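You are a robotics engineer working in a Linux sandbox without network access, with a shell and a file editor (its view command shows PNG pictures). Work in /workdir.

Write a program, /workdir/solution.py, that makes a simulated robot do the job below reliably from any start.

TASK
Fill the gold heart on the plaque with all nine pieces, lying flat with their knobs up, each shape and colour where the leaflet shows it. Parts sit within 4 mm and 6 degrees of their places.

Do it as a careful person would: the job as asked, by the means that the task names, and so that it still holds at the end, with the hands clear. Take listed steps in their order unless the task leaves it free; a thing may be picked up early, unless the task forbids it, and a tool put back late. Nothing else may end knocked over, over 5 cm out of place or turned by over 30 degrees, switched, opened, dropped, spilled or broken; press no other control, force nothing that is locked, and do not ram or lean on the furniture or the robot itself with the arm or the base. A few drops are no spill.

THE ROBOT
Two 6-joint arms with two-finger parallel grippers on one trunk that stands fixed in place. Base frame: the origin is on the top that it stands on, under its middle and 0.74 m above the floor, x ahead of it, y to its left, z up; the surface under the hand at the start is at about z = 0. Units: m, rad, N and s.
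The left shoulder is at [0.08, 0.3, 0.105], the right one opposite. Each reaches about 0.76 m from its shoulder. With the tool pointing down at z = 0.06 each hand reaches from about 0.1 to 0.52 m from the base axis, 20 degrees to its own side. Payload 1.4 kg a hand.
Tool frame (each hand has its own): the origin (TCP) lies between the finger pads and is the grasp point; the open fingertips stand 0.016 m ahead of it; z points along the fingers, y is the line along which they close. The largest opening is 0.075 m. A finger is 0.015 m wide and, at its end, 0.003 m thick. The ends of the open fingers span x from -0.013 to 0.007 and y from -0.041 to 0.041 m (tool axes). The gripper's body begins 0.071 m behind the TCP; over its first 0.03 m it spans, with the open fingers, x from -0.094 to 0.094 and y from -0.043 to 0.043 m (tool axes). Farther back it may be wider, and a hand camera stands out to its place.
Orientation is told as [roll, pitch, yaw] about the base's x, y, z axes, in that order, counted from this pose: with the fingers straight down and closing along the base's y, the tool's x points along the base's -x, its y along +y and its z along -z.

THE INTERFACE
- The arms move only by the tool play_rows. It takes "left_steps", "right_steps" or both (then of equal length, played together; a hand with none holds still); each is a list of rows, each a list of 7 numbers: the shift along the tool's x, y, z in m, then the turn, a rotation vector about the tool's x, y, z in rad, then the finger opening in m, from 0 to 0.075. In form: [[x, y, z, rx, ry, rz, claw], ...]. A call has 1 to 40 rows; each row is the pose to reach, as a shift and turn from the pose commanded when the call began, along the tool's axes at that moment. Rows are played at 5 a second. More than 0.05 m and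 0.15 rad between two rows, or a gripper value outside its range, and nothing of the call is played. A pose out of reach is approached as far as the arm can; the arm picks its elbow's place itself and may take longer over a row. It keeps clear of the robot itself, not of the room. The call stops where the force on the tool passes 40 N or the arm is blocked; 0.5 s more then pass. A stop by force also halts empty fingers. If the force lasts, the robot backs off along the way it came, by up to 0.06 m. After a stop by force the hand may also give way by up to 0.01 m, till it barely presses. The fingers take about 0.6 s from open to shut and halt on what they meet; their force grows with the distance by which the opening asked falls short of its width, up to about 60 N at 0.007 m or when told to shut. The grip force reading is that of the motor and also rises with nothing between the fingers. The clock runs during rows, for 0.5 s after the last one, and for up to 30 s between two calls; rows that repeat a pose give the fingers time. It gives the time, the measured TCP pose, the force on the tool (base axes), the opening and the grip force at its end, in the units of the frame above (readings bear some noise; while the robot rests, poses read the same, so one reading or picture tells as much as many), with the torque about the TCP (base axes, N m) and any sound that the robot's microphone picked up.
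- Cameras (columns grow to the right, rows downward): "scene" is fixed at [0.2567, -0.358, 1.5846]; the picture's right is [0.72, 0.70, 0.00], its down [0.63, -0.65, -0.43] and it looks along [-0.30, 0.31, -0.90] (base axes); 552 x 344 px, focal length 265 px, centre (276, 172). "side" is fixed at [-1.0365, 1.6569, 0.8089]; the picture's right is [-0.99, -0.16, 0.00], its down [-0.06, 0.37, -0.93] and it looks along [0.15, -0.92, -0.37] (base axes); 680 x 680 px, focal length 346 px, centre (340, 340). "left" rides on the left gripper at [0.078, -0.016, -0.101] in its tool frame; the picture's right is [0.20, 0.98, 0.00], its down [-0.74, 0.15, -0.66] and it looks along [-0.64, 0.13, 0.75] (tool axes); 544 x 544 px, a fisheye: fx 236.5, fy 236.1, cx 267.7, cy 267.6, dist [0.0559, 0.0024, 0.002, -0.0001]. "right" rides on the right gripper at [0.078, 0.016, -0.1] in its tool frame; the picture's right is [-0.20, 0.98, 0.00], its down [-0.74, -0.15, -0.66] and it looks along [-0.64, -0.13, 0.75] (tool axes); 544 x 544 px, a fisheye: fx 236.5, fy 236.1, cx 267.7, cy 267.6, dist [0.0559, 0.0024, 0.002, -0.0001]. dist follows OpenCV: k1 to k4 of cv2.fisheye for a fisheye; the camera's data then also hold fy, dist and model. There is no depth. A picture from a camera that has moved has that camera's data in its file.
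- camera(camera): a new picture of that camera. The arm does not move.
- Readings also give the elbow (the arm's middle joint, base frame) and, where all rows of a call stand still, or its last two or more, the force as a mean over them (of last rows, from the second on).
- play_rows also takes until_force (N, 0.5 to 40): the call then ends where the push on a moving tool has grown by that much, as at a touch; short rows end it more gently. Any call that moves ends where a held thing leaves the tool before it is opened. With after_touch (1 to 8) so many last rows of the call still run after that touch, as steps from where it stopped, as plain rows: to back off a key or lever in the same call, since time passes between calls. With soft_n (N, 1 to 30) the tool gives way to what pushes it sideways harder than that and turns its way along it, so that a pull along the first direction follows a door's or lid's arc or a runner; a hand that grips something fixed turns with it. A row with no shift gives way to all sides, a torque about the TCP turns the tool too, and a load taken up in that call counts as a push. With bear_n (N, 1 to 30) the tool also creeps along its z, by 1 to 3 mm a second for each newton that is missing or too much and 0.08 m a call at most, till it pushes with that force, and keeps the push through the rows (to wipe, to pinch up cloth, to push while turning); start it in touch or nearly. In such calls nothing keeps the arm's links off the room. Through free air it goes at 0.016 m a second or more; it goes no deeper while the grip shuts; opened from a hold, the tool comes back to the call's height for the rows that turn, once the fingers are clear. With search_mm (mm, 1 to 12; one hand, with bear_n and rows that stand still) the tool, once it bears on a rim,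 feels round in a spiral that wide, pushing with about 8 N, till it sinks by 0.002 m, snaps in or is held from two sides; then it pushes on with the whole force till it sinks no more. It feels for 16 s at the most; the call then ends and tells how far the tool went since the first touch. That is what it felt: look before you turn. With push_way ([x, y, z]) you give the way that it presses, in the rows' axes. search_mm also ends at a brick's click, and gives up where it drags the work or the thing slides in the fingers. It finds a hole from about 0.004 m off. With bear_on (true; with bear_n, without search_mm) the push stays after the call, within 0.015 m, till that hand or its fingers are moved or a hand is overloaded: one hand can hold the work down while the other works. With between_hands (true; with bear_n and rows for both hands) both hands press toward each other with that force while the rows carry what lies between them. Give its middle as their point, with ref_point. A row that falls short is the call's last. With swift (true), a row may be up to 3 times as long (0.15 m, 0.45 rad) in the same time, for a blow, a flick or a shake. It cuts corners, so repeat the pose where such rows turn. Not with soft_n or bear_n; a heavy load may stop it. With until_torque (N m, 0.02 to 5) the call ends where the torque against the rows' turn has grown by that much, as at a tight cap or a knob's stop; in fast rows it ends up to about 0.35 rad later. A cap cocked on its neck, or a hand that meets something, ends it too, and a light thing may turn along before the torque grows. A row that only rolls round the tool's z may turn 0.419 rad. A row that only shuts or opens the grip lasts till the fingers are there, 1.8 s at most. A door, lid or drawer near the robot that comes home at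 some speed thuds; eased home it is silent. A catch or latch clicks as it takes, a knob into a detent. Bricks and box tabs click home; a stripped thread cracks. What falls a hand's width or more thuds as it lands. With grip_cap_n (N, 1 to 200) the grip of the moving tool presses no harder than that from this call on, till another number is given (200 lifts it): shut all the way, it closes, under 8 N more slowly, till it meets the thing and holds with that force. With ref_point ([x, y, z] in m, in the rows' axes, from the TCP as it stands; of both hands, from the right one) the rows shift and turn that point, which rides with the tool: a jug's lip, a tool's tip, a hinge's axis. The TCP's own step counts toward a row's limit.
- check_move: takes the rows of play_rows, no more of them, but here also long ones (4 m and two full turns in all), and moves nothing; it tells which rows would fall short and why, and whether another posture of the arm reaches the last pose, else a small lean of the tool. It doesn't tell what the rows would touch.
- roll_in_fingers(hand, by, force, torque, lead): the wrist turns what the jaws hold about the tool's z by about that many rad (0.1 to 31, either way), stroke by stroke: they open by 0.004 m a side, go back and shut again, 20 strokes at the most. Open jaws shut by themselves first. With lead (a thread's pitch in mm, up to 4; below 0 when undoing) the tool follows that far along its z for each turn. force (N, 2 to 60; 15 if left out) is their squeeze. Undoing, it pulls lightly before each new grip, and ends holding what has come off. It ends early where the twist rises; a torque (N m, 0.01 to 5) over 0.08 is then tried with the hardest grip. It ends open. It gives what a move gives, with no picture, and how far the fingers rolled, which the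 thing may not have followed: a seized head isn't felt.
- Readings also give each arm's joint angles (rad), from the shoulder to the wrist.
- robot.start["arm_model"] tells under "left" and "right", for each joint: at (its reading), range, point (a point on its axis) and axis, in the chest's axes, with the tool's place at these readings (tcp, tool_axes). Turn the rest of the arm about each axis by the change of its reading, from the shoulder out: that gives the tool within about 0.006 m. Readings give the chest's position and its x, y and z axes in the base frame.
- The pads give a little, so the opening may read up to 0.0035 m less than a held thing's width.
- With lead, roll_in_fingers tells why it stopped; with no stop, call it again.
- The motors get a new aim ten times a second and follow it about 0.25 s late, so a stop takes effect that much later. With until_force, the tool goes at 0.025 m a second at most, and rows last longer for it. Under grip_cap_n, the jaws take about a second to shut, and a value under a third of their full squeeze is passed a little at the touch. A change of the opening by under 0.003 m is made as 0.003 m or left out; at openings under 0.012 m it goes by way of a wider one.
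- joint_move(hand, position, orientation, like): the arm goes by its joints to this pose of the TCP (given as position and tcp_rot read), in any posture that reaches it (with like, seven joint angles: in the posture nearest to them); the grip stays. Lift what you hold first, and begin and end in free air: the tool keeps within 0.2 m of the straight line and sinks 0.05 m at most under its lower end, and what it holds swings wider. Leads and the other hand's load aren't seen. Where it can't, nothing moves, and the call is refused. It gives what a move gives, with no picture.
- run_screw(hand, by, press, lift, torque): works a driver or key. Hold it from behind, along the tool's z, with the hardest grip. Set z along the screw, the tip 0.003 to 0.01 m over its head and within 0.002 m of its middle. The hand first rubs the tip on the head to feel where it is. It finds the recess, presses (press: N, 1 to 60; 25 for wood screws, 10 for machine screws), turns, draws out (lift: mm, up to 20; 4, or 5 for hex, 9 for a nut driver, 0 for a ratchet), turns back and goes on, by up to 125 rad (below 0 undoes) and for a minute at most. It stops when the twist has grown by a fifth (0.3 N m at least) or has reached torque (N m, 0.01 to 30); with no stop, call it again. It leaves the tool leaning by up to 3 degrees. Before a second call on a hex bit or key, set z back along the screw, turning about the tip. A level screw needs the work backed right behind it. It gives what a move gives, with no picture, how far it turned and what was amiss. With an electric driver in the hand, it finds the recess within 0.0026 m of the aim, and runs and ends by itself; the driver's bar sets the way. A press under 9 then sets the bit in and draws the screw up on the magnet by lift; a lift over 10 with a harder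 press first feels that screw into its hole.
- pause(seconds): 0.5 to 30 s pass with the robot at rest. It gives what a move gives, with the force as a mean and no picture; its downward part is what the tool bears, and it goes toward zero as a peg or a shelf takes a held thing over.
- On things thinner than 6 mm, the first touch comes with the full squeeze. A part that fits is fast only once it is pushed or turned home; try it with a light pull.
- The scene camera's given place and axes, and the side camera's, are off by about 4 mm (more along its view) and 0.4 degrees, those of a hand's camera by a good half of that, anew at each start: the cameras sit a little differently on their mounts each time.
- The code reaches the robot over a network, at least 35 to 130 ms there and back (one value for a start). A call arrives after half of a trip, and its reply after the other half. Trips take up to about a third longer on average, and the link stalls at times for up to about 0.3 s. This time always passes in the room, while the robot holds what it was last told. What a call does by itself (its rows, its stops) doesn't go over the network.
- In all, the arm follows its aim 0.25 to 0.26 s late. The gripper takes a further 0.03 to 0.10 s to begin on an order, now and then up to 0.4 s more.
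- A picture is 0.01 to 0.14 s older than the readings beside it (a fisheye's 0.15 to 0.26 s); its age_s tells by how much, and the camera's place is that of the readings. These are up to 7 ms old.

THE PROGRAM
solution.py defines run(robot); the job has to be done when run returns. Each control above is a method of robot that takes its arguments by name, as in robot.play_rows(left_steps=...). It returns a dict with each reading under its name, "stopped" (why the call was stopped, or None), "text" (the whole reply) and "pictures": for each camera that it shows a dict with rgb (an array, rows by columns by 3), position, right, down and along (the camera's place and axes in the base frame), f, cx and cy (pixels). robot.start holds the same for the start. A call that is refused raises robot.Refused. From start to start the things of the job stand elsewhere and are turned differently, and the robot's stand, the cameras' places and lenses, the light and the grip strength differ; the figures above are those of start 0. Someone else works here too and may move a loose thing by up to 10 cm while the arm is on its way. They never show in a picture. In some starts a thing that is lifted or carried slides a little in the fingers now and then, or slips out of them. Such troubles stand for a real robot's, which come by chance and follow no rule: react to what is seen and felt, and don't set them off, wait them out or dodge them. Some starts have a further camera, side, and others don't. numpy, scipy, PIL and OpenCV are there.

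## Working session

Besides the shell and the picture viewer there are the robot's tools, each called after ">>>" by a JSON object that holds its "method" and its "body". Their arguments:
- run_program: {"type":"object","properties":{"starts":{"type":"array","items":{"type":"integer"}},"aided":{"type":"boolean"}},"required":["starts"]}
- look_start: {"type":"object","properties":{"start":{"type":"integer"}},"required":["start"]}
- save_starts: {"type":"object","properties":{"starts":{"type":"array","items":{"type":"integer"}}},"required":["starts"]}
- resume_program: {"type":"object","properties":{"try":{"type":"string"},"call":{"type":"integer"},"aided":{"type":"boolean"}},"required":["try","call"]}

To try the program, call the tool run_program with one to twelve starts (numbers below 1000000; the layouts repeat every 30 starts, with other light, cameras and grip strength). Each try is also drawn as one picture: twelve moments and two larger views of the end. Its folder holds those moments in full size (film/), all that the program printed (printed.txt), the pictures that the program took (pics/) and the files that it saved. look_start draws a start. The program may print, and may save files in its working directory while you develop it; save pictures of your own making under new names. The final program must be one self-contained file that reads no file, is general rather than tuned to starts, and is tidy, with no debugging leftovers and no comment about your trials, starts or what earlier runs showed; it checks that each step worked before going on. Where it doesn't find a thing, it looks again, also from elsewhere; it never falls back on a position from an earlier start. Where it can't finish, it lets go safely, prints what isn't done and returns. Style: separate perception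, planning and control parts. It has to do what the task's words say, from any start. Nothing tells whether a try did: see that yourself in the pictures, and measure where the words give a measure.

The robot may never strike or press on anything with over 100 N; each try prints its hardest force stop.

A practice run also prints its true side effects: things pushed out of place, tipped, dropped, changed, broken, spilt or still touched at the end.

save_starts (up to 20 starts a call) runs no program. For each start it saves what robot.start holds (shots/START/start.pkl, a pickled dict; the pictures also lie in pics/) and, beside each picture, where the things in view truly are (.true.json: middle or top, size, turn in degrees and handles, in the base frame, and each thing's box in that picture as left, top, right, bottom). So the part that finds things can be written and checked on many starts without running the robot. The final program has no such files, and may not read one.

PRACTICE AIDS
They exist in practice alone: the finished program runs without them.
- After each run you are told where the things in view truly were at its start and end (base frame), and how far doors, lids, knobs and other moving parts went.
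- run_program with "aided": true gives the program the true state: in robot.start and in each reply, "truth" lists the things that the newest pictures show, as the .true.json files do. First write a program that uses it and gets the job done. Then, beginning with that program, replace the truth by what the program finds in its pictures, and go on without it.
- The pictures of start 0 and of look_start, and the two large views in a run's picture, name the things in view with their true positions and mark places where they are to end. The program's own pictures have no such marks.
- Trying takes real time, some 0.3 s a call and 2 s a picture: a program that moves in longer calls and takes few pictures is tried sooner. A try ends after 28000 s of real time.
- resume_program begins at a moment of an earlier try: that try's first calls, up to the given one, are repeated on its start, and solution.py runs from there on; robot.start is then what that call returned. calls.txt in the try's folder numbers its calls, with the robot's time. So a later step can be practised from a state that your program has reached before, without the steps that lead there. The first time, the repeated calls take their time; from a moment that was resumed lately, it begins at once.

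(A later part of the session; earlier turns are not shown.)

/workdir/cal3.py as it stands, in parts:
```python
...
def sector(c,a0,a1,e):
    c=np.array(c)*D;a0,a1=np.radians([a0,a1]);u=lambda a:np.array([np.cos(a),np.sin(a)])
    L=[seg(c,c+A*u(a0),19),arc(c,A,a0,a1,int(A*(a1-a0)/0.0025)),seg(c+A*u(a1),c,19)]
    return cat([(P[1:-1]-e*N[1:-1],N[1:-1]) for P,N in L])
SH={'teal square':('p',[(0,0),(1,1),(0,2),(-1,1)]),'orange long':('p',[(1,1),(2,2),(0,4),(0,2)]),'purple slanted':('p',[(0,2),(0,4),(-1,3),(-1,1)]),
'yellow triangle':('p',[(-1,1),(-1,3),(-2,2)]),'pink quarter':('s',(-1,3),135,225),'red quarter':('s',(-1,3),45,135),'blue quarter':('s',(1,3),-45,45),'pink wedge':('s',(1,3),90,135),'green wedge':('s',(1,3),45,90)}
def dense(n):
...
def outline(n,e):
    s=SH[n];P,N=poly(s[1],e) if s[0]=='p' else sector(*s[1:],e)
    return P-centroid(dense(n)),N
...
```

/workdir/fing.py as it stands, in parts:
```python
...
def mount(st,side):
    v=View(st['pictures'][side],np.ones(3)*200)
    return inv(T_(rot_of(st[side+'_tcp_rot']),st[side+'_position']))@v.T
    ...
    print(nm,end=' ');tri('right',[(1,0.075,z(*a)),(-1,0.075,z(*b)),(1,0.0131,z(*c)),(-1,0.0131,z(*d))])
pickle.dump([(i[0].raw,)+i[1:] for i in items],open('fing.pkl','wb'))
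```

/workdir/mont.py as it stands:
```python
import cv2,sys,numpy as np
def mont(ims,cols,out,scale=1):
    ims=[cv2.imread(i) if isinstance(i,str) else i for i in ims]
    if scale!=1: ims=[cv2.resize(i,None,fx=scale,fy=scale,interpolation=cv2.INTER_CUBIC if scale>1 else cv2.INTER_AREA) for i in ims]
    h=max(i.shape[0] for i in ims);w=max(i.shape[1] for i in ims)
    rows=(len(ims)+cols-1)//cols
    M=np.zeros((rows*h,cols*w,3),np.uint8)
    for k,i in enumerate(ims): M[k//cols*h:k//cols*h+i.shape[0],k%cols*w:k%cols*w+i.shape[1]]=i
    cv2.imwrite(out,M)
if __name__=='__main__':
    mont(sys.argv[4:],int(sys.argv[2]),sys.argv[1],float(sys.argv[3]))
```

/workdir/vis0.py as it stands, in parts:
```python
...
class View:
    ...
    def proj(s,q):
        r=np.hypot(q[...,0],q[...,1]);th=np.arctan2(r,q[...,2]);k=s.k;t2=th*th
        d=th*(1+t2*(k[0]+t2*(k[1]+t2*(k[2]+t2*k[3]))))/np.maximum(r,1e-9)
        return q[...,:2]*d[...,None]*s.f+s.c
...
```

View /workdir/v/a.png

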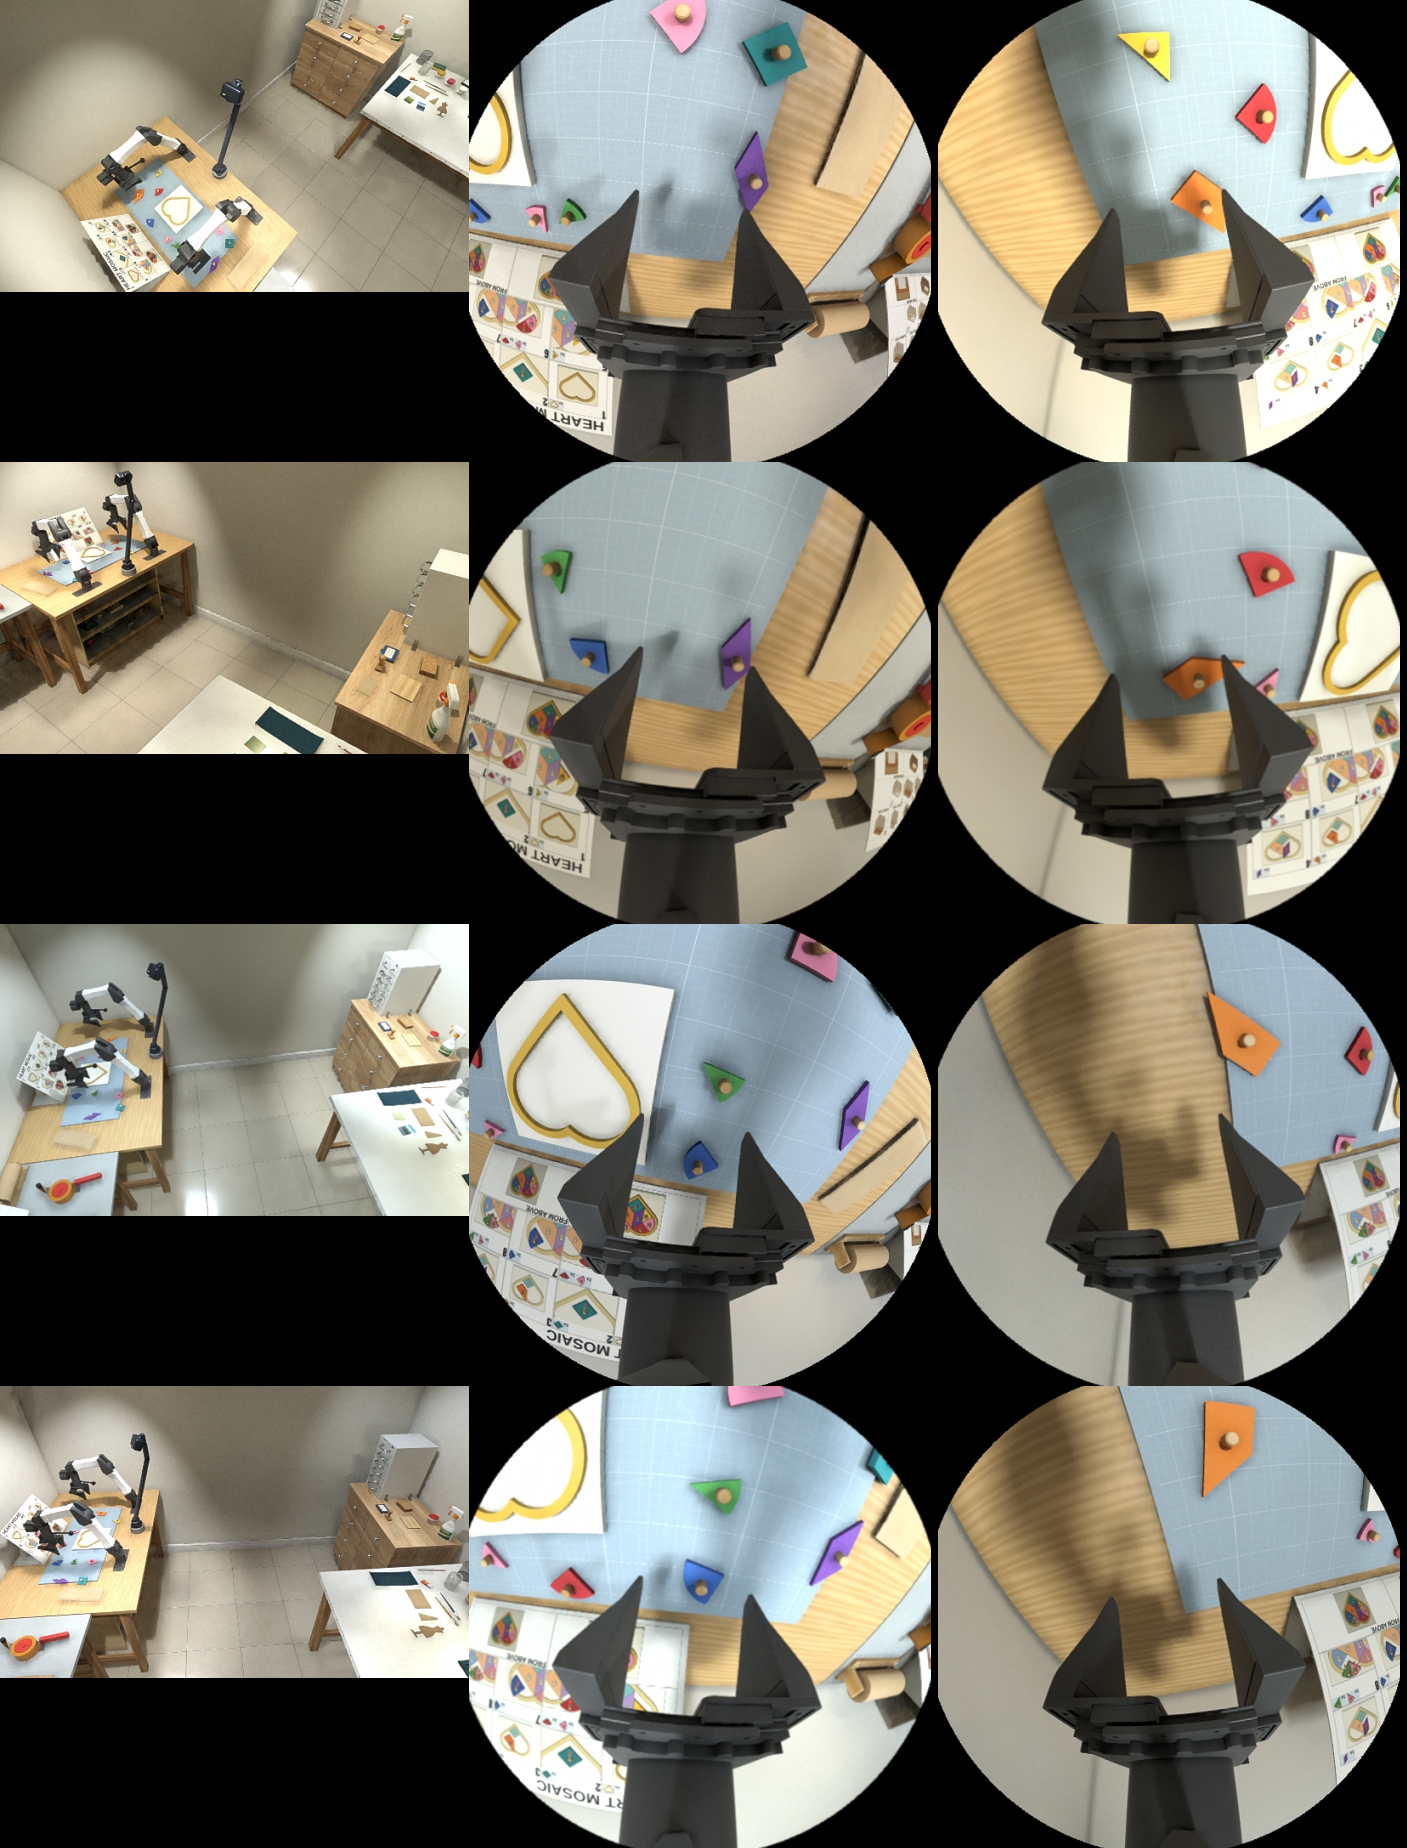

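```bash
mkdir -p /workdir/src && cd /workdir/src && cat > p1_geometry.py <<'E'
"""Fills the gold heart on the plaque with its nine pieces.

The hand cameras find the plaque and the pieces by colour and fit their outlines. A planner picks
an arm and a grasp on the knob, with a stop on the mat where one hand can't do the whole move. Each
piece is lined up over its place by sight, lowered, nudged into its corner and checked.
Poses are 4 x 4 matrices; units are m and rad.
"""
from collections import namedtuple

import cv2
import numpy as np
from scipy.spatial.transform import Rotation

# ======================================================================================
# Geometry
# ======================================================================================

X, Y, Z = np.eye(3)
TOOL_DOWN = np.diag([-1.0, 1.0, -1.0, 1.0])


def norm(vectors):
    return np.linalg.norm(vectors, axis=-1)


def pose(rotation, position):
    result = np.eye(4)
    result[:3, :3], result[:3, 3] = rotation, position
    return result


def shift(x, y, z):
    """A translation, or an array of them."""
    offset = np.stack(np.broadcast_arrays(x, y, z), -1)
    result = np.tile(np.eye(4), offset.shape[:-1] + (1, 1))
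    result[..., :3, 3] = offset
    return result


def turn(axis, angle):
    """A rotation about axis 0, 1 or 2, or an array of them."""
    result = np.tile(np.eye(4), np.shape(angle) + (1, 1))
    i, j = (axis + 1) % 3, (axis + 2) % 3
    result[..., i, i] = result[..., j, j] = np.cos(angle)
    result[..., j, i], result[..., i, j] = np.sin(angle), -np.sin(angle)
    return result


def planar(x, y, z, yaw):
    return shift(x, y, z) @ turn(2, yaw)


def inv(transform):
    return np.linalg.inv(transform)


def apply(transform, points):
    return points @ np.swapaxes(transform[..., :3, :3], -1, -2) + transform[..., None, :3, 3]


def twist(vector):
    return pose(Rotation.from_rotvec(vector[3:]).as_matrix(), vector[:3])


def untwist(transform):
    return np.r_[transform[:3, 3], Rotation.from_matrix(transform[:3, :3]).as_rotvec()]


def yaw_of(transform):
    t = transform
    return np.arctan2(t[..., 1, 0] - t[..., 0, 1], t[..., 0, 0] + t[..., 1, 1])


def tilt_of(transform):
    return np.arccos(np.clip(transform[..., 2, 2], -1, 1))


def levelled(transform, z):
    return planar(transform[0, 3], transform[1, 3], z, yaw_of(transform))


def at_height(points, z):
    return np.c_[points, np.full(len(points), z)]


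def line(start, end, step):
    """Points along a side of a counter-clockwise outline, with their outward normals."""
    start, span = np.asarray(start), np.subtract(end, start)
    t = np.linspace(0, 1, int(norm(span) / step) + 2)[:, None]
    return start + t * span, np.tile(np.array([span[1], -span[0]]) / norm(span), (len(t), 1))


def arc(centre, radius, start, end, step):
    t = np.linspace(start, end, int(radius * (end - start) / step) + 2)
    normals = np.c_[np.cos(t), np.sin(t)]
    return centre + radius * normals, normals


def joined(parts):
    return tuple(np.concatenate(column) for column in zip(*parts))


def cornerless(sides):
    return joined([(points[1:-1], normals[1:-1]) for points, normals in sides])


# ======================================================================================
# Models of the things
# ======================================================================================

LOBE = 0.048                    # radius of the heart's lobes
UNIT = LOBE / np.sqrt(2)        # grid on which the leaflet's corners lie
HEART_TIP = np.array([0.0, -0.075])
RIM_INNER, RIM_OUTER = 0.0005, 0.0116
PLAQUE_HALF, PLAQUE_THICKNESS = 0.105, 0.013
PLATE = 0.007                   # thickness of a piece, and height of the rim
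INSET = 0.0003                  # play round each piece
KNOB_RADIUS, KNOB_TOP = 0.0065, 0.024
MAT_TOP, MAT_HALF = 0.009, np.array([0.17, 0.38])
FLOOR = MAT_TOP + PLAQUE_THICKNESS
LEAFLET_GAP, LEAFLET_LEAN = 0.012, 0.5

# Log ratios (red / green, blue / green) of each colour, with the mat taken as grey.
COLOURS = {
    'mat': (0.0, 0.0), 'white': (0.11, -0.12), 'gold': (0.29, -0.88), 'wood': (0.30, -0.46),
    'green': (-0.47, -0.65), 'red': (1.17, -0.02), 'pink': (0.54, 0.10), 'orange': (0.63, -0.83),
    'purple': (0.46, 0.58), 'teal': (-0.73, -0.03), 'blue': (-0.32, 0.45), 'yellow': (0.17, -1.12),
}

# Cross-sections of a finger in the tool frame: z, front x, back x, thickness.
FINGER = np.array([
    (0.016, 0.007, -0.004, 0.0025), (0.002, 0.007, -0.018, 0.0047), (-0.013, 0.007, -0.030, 0.0070),
    (-0.030, 0.007, -0.045, 0.0175), (-0.048, 0.007, -0.062, 0.0285), (-0.060, 0.007, -0.075, 0.0285),
])

Edges = namedtuple('Edges', 'points normals drop colour')
KNOB = np.concatenate([at_height(arc(0, KNOB_RADIUS, 0, 2 * np.pi, 0.003)[0], z) for z in (PLATE, KNOB_TOP)])


def level_edges(outline, z, drop, colour):
    """The upper edges of walls that are `drop` high."""
    points, normals = outline
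    return Edges(at_height(points, z), at_height(normals, 0), np.full(len(points), drop),
                 np.tile(COLOURS[colour], (len(points), 1)))


def heart_sides(offset, step):
    radius = LOBE + offset
    centre = HEART_TIP + (UNIT, 3 * UNIT)
    tip = HEART_TIP - (0, offset * np.sqrt(2))
    flank = centre + radius * np.array([1, -1]) / np.sqrt(2)
    cusp = np.arccos(-UNIT / radius)
    return [line(tip, flank, step), arc(centre, radius, -np.pi / 4, cusp, step),
            arc(centre * (-1, 1), radius, np.pi - cusp, 1.25 * np.pi, step), line(flank * (-1, 1), tip, step)]


class Plaque:
    """Its frame lies on the floor of the heart, with y from the tip toward the lobes."""

    name, colour, symmetry = 'plaque', 'gold', 1

    def __init__(self):
        corners = PLAQUE_HALF * np.array([(-1, -1), (1, -1), (1, 1), (-1, 1)])
        square = cornerless([line(a, b, 0.006) for a, b in zip(corners, np.roll(corners, -1, 0))])
        inner, normals = cornerless(heart_sides(RIM_INNER, 0.003))
        self.edges = Edges(*joined([
            level_edges((inner, -normals), PLATE, PLATE, 'gold'),
            level_edges(cornerless(heart_sides(RIM_OUTER, 0.003)), PLATE, PLATE, 'gold'),
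            level_edges(square, 0, PLAQUE_THICKNESS, 'white')]))
        self.inside, around = (cornerless(heart_sides(o, 0.004))[0] for o in (0.006, 0.02))
        self.outside = np.r_[around, cornerless(heart_sides(-0.012, 0.008))[0]]
        self.body = np.r_[at_height(square[0], 0), at_height(square[0], -PLAQUE_THICKNESS)]


class Piece:
    """Its frame lies under the knob on the bottom face, parallel to the plaque's when in place."""

    def __init__(self, name, corners=None, sector=None, symmetry=1, nudge=None):
        self.name, self.colour, self.symmetry = name, name.split()[0], symmetry
        self.nudge = None if nudge is None else np.array([np.cos(np.radians(nudge)), np.sin(np.radians(nudge))])
        sides = self._sides(corners, sector)
        ring = np.concatenate([points for points, _ in sides])
        following = np.roll(ring, -1, 0)
        cross = ring[:, 0] * following[:, 1] - ring[:, 1] * following[:, 0]
        centroid = (ring + following).T @ cross / (3 * cross.sum())
        self.area, self.slot = cross.sum() / 2, shift(*centroid, 0)
        points, normals = cornerless(sides)
        points = points - centroid - INSET * normals
        self.edges = level_edges((points, normals), PLATE, PLATE, self.colour)
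        self.inside, self.outside = points - 0.003 * normals, points + 0.004 * normals
        self.normals, self.offsets = normals, (points * normals).sum(1)
        self.outline = np.r_[points, [self._inset_corner(a, b) - centroid for a, b in zip(sides[-1:] + sides, sides)]]
        self.radius = norm(self.outline).max()
        self.body = np.r_[at_height(self.outline, 0), at_height(self.outline, PLATE)]

    @staticmethod
    def _sides(corners, sector, step=0.002):
        if corners:
            corners = HEART_TIP + UNIT * np.array(corners)
            return [line(a, b, step) for a, b in zip(corners, np.roll(corners, -1, 0))]
        centre = HEART_TIP + UNIT * np.array(sector[0])
        bow = arc(centre, LOBE, *np.radians(sector[1:]), step)
        return [line(centre, bow[0][0], step), bow, line(bow[0][-1], centre, step)]

    @staticmethod
    def _inset_corner(before, after):
        return after[0][0] - np.linalg.solve([before[1][-1], after[1][0]], [INSET, INSET])

    def distance(self, points):
        """How far points of the piece's plane lie outside its outline."""
        return (points[..., :2] @ self.normals.T - self.offsets).max(-1)


PLAQUE = Plaque()
# The leaflet's design in the leaflet's order; `nudge` is the bearing of the corner that a piece backs into.
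PIECES = [
    Piece('teal square', corners=[(0, 0), (1, 1), (0, 2), (-1, 1)], symmetry=4, nudge=-90),
    Piece('orange long piece', corners=[(1, 1), (2, 2), (0, 4), (0, 2)], nudge=-90),
    Piece('purple slanted piece', corners=[(0, 2), (0, 4), (-1, 3), (-1, 1)], symmetry=2, nudge=-30),
    Piece('yellow triangle', corners=[(-1, 1), (-1, 3), (-2, 2)], nudge=-67),
    Piece('pink quarter', sector=((-1, 3), 135, 225), nudge=-90),
    Piece('red quarter', sector=((-1, 3), 45, 135)),
    Piece('blue quarter', sector=((1, 3), -45, 45), nudge=-90),
    Piece('pink wedge', sector=((1, 3), 90, 135), nudge=190),
    Piece('green wedge', sector=((1, 3), 45, 90)),
]


def finger_corners(opening, side):
    """The four corners of each cross-section of the finger on the side +1 or -1, in the tool frame."""
    z, front, back, thickness = FINGER.T
    inner, outer = np.full_like(z, side * opening / 2), side * (opening / 2 + thickness)
    return np.stack([np.c_[x, y, z] for x, y in ((front, inner), (front, outer), (back, outer), (back, inner))], 1)


E
cd .. && cat > fing2.py <<'E'
import pickle,sys
exec(open('src/p1_geometry.py').read())
from mont import mont
import vis0
from scipy.optimize import least_squares
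from scipy import sparse
np.set_printoptions(precision=2,suppress=True,linewidth=200)
items=pickle.load(open('fing.pkl','rb'))
st=pickle.load(open('shots/0/start.pkl','rb'))
V=vis0.View(st['pictures']['left'],np.ones(3)*200)
def sil(F,w,M):
    global FINGER
    FINGER=F;Mi=inv(M);P=[]
    for s in(-1,1):
        C=finger_corners(w,s)
        for c in(0,1,3):
            for k in range(4):
                t=np.linspace(0,1,8)[1:-1,None];P.append(np.c_[C[k,c]+t*(C[k+1,c]-C[k,c]),np.tile(C[k+1,c]-C[k,c],(6,1))])
        t=np.array([[0.35],[0.65]])
        for a,b in((0,1),(3,0),(1,2)): P.append(np.c_[C[0,a]+t*(C[0,b]-C[0,a]),np.tile(C[0,b]-C[0,a],(2,1))])
    P=np.concatenate(P);uv=V.proj(apply(Mi,P[:,:3]));t=V.proj(apply(Mi,P[:,:3]+1e-3*P[:,3:]))-uv;t/=norm(t)[:,None]
    return uv,np.c_[t[:,1],-t[:,0]]
def mask(F,w,M,sc=4):
    global FINGER
    FINGER=F;m=np.zeros((544*sc,544*sc),np.uint8)
    for s in(-1,1):
        C=finger_corners(w,s);C=np.concatenate([np.linspace(a,b,4)[:-1] for a,b in zip(C,C[1:])]);uv=V.proj(apply(inv(M),C))
        for a,b in zip(uv,uv[1:]): cv2.fillConvexPoly(m,cv2.convexHull(np.round(((np.r_[a,b]+0.5)*sc-0.5)*8).astype(np.int32)),1,8,3)
    return m
keys=sorted({i[4] for i in items});off={k:np.zeros(3) for k in keys};F=FINGER.copy()
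G=[np.log(cv2.GaussianBlur(i[0].astype(np.float32).mean(2),(0,0),0.5)+40) for i in items]
GL=[cv2.GaussianBlur(i[0].astype(np.float32).mean(2),(0,0),0.5) for i in items]
for rng in(10,8,6,4,3,2,2):
    obs=[]
    for it,g,gl in zip(items,G,GL):
        M=shift(*off[it[4]])@it[3];uv,n=sil(F,it[2],M);m=mask(F,it[2],M)
        at=lambda p:m[tuple(np.round((p+0.5)*4-0.5).astype(int).T[::-1])]
        a,b=at(uv+0.6*n),at(uv-0.6*n);n=n*np.where(a<b,1,-1)[:,None];ok=(a!=b)&(at(uv+4*n)==0)&(uv[:,1]<325)
        S=np.arange(-rng-1,rng+1.01,0.25);P=uv[:,None]+S[None,:,None]*n[:,None]
        I=V.at(g,P);D=I[:,8:]-I[:,:-8];L=V.at(gl,P);DL=L[:,8:]-L[:,:-8]
        sc=DL*(L[:,:-8]<130)*(D>0.15);j=sc.argmax(1);ok&=(sc.max(1)>15)&(j>0)&(j<sc.shape[1]-1)
        obs.append((uv+S[4:-4][j][:,None]*n,n,ok))
    free=[(0,0),(2,0)]+[(k,c) for k in range(5) for c in(1,2,3)]
    def unpack(x):
        F2=F.copy()
        for (k,c),d in zip(free,x): F2[k,c]+=d
        return F2,{k:x[len(free)+3*i:len(free)+3*i+3] for i,k in enumerate(keys)}
    def res(x):
        F2,o=unpack(x);R=[]
        for it,(p,n,ok) in zip(items,obs): R.append((((sil(F2,it[2],shift(*o[it[4]])@it[3])[0]-p)*n).sum(1))[ok])
        return np.concatenate(R+[x[len(free):]/0.003*0.5,x[:len(free)]/0.005*0.5])
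    x=np.r_[np.zeros(len(free)),np.concatenate([off[k] for k in keys])]
    rows=np.concatenate([np.full(ob[2].sum(),keys.index(it[4])) for it,ob in zip(items,obs)]+[np.repeat(np.arange(len(keys)),3),np.full(len(free),-1)])
    for _ in range(4):
        r=res(x);J=np.zeros((len(r),len(x)))
        for i in range(len(free)): e=np.zeros(len(x));e[i]=1e-5;J[:,i]=(res(x+e)-r)/1e-5
        for c in range(3):
            e=np.zeros(len(x));e[len(free)+c::3]=1e-5;d=(res(x+e)-r)/1e-5;k=rows>=0;J[np.nonzero(k)[0],len(free)+3*rows[k]+c]=d[k]
        w=1/(1+(r/(rng/4))**2);w[-len(x):]=1
        x=x-np.linalg.solve(J.T@(J*w[:,None]),J.T@(w*r))
    F,off=unpack(x);print(rng,np.median(np.abs(r)),len(r))
print(F*1e3);O=np.array([off[k] for k in keys])*1e3;print(O.mean(0),O.std(0),np.abs(O).max(0));print({k:off[k]*1e3 for k in('leftx','left24','rightx','right24')})
ims=[]
for i in(0,4,6,10,20,33):
    it=items[i];m=mask(F,it[2],shift(*off[it[4]])@it[3]);im=cv2.resize(it[0][...,::-1],None,fx=4,fy=4,interpolation=cv2.INTER_CUBIC)
    cv2.drawContours(im,cv2.findContours(m,cv2.RETR_LIST,cv2.CHAIN_APPROX_NONE)[0],-1,(0,255,0),1);ims.append(im[800:1560,340:1740])
mont(ims,2,'v/a.png',0.7)
E
time python3 fing2.py
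```

```text
10 0.25411407146165166 5855
8 0.20885280343007498 6373
6 0.22653978990444884 6308
4 0.22831415068050648 6267
3 0.22828263867012785 6255
2 0.22136776492321358 6219
2 0.23055427646864235 6197
[[ 15.33   6.08  -5.07   2.62]
 [  2.     6.71 -17.01   4.48]
 [-12.01   6.34 -26.83   7.27]
 [-30.     6.37 -33.18  14.77]
 [-48.     6.13 -62.    22.47]
 [-60.     7.   -75.    28.5 ]]
[ 0.    0.62 -0.25] [1.92 1.27 1.92] [5.22 3.75 4.97]
{'leftx': array([-2.69,  0.12,  0.31]), 'left24': array([-2.44,  0.04, -0.05]), 'rightx': array([1.07, 0.07, 0.3 ]), 'right24': array([1.36, 0.08, 0.08])}
real	0m54.316s
user	0m55.892s
sys	0m0.798s
```

View /workdir/v/a.png

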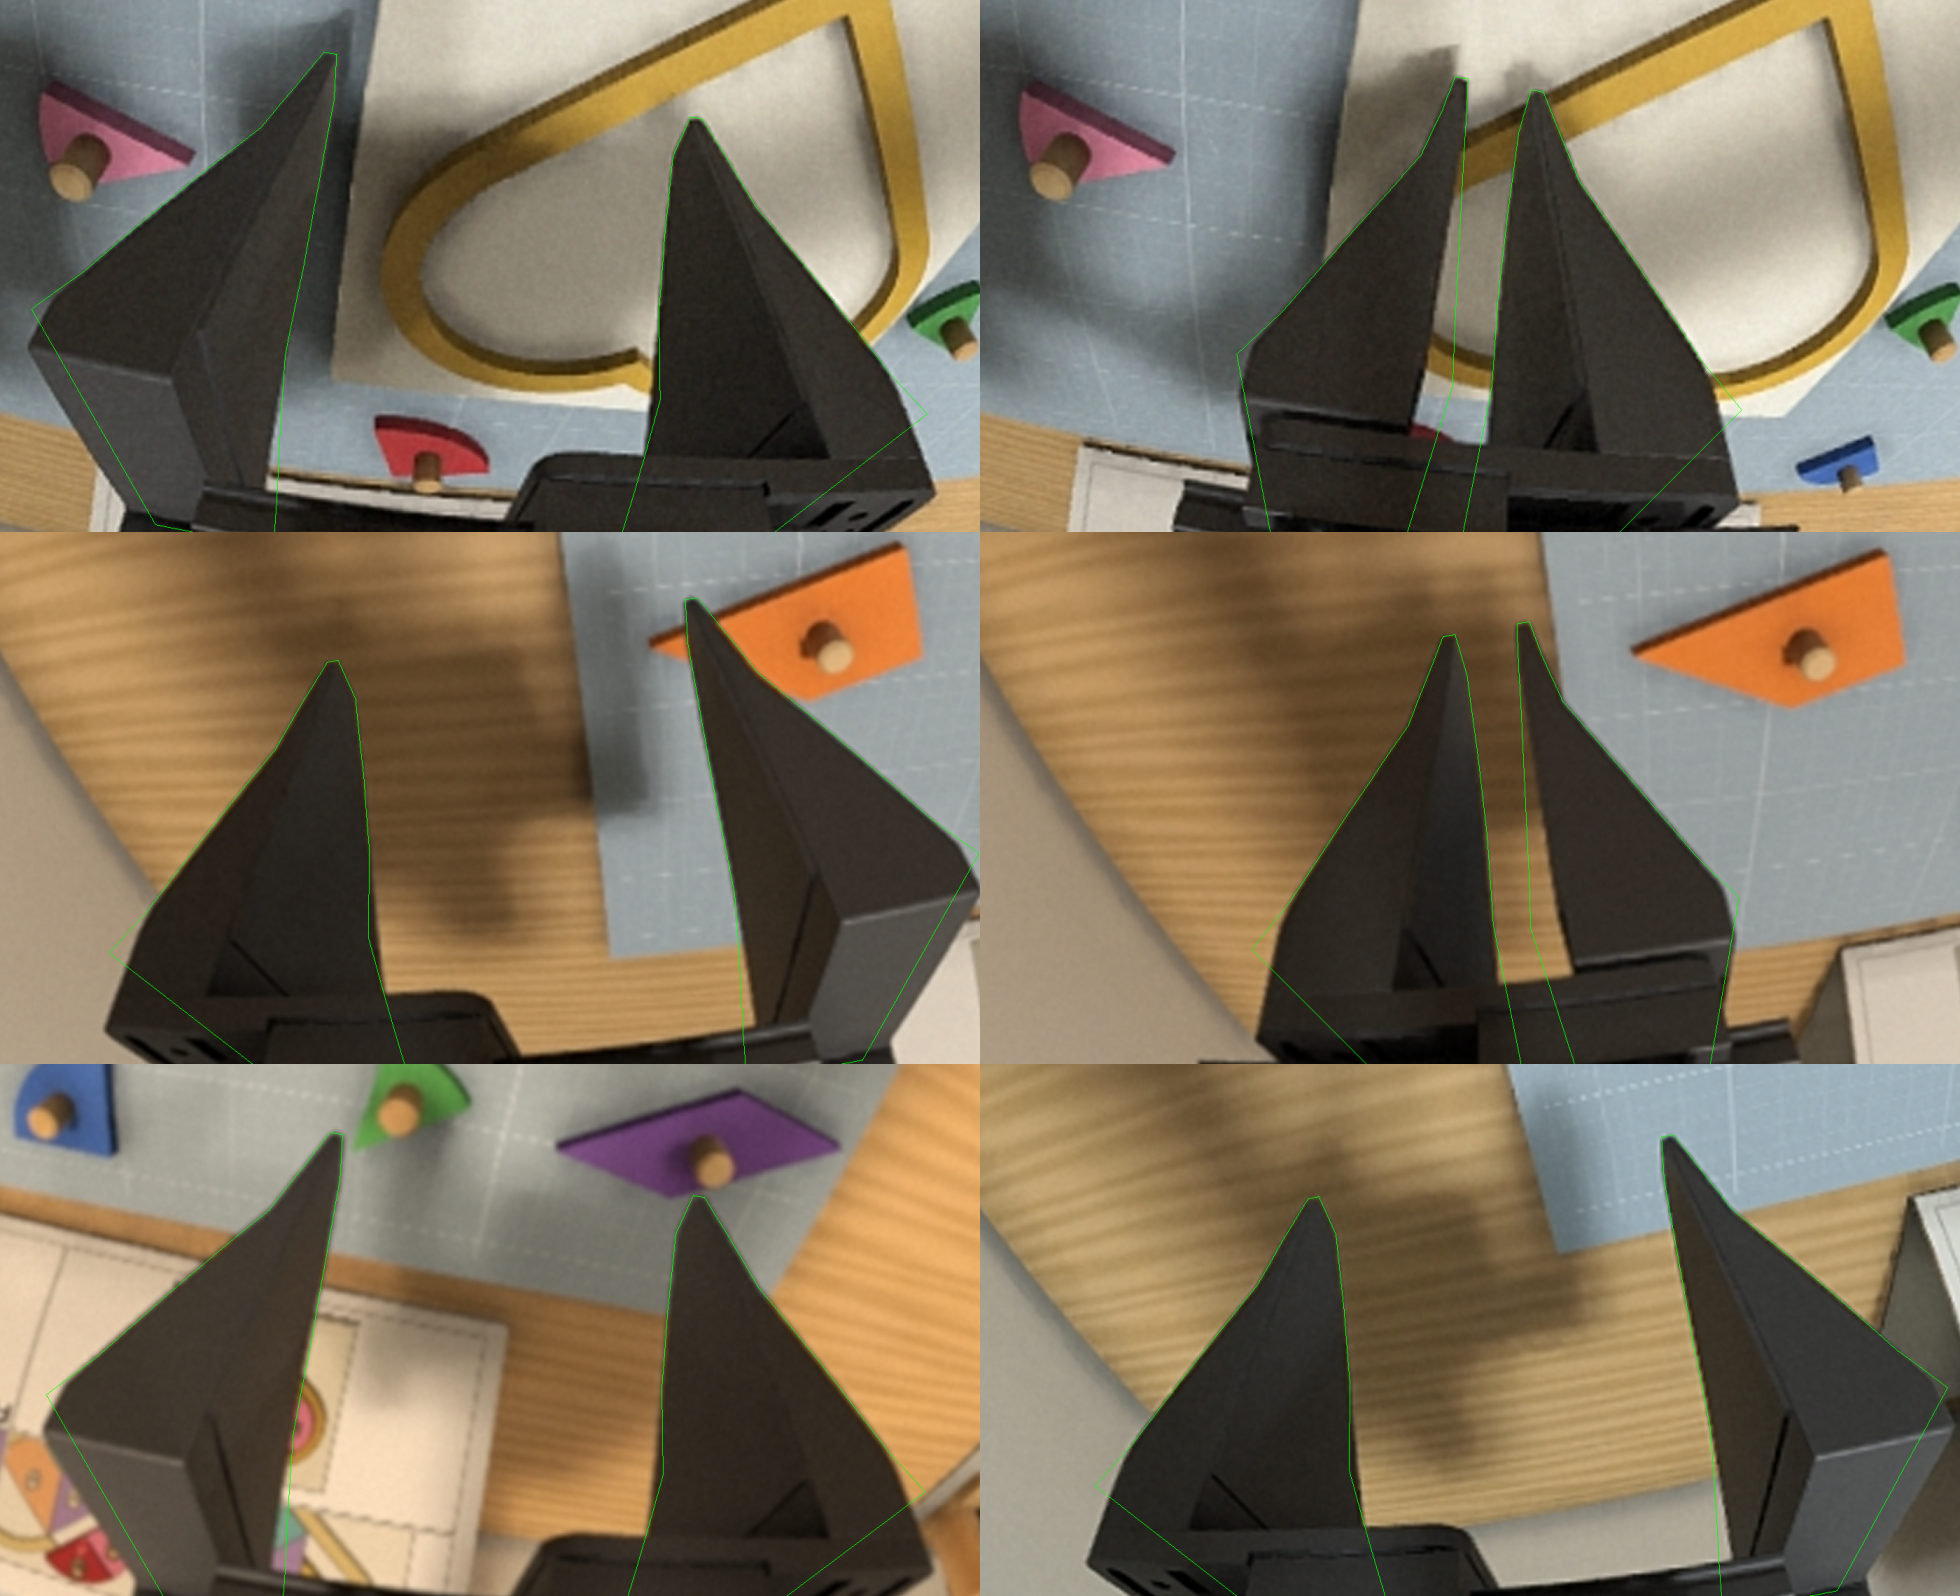

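```bash
cd /workdir && python3 - <<'E'
s=open('src/p1_geometry.py').read()
a=s.index('# Cross-sections');b=s.index('Edges = named')
s=s[:a]+'''# Cross-sections of a finger in the tool frame: z, front x, back x, and y of its inner and outer face.
FINGER = np.array([
    (0.0153, 0.0062, -0.005, 0.0, 0.0026), (0.002, 0.0064, -0.017, 0.0005, 0.0045),
    (-0.012, 0.0064, -0.030, 0.001, 0.0073), (-0.030, 0.0064, -0.045, 0.002, 0.0148),
    (-0.052, 0.0064, -0.062, 0.003, 0.0240), (-0.064, 0.0064, -0.075, 0.003, 0.0260),
])

'''+s[b:]
s=s.replace('''    z, front, back, thickness = FINGER.T
    inner, outer = np.full_like(z, side * opening / 2), side * (opening / 2 + thickness)
''','''    z, front, back = FINGER[:, :3].T
    inner, outer = side * (opening / 2 + FINGER[:, 3:].T)
''')
open('src/p1_geometry.py','w').write(s)
s=open('fing2.py').read()
s=s.replace("for c in(1,2,3)]","for c in(1,2,3,4) if (k,c)!=(0,3)]").replace("for rng in(10,8,6,4,3,2,2)","for rng in(10,8,6,4,3,2)").replace("    M=shift(*off[it[4]])@it[3];uv","    M=shift(*off[it[4]])@it[3];uv")
s=s.replace("keys=sorted(","items=items[:12]*3+items[12:]\nkeys=sorted(").replace("for i in(0,4,6,10,20,33)","for i in(0,4,6,10,5,57)")
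open('fing2.py','w').write(s)
E
time python3 fing2.py
```

```text
10 0.20499340675221578 7807
8 0.21051614736565127 7944
6 0.21768533484301567 7889
4 0.21242303262293244 7848
3 0.21305267136105777 7816
2 0.20634701579103987 7699
[[ 15.83   5.98  -5.07   0.     2.69]
 [  2.     6.1  -17.66   0.01   5.08]
 [-10.93   5.93 -29.36   0.87   7.46]
 [-30.     5.95 -46.87   2.01  15.39]
 [-52.     5.53 -62.     3.35  24.94]
 [-64.     6.4  -75.     3.    26.  ]]
[0.01 0.63 0.11] [1.94 1.28 1.92] [5.27 3.65 4.56]
{'leftx': array([-2.65,  0.02,  0.79]), 'left24': array([-2.5 , -0.08,  0.41]), 'rightx': array([1.23, 0.2 , 0.56]), 'right24': array([1.34, 0.23, 0.42])}
real	1m12.041s
user	1m13.898s
sys	0m0.863s
```

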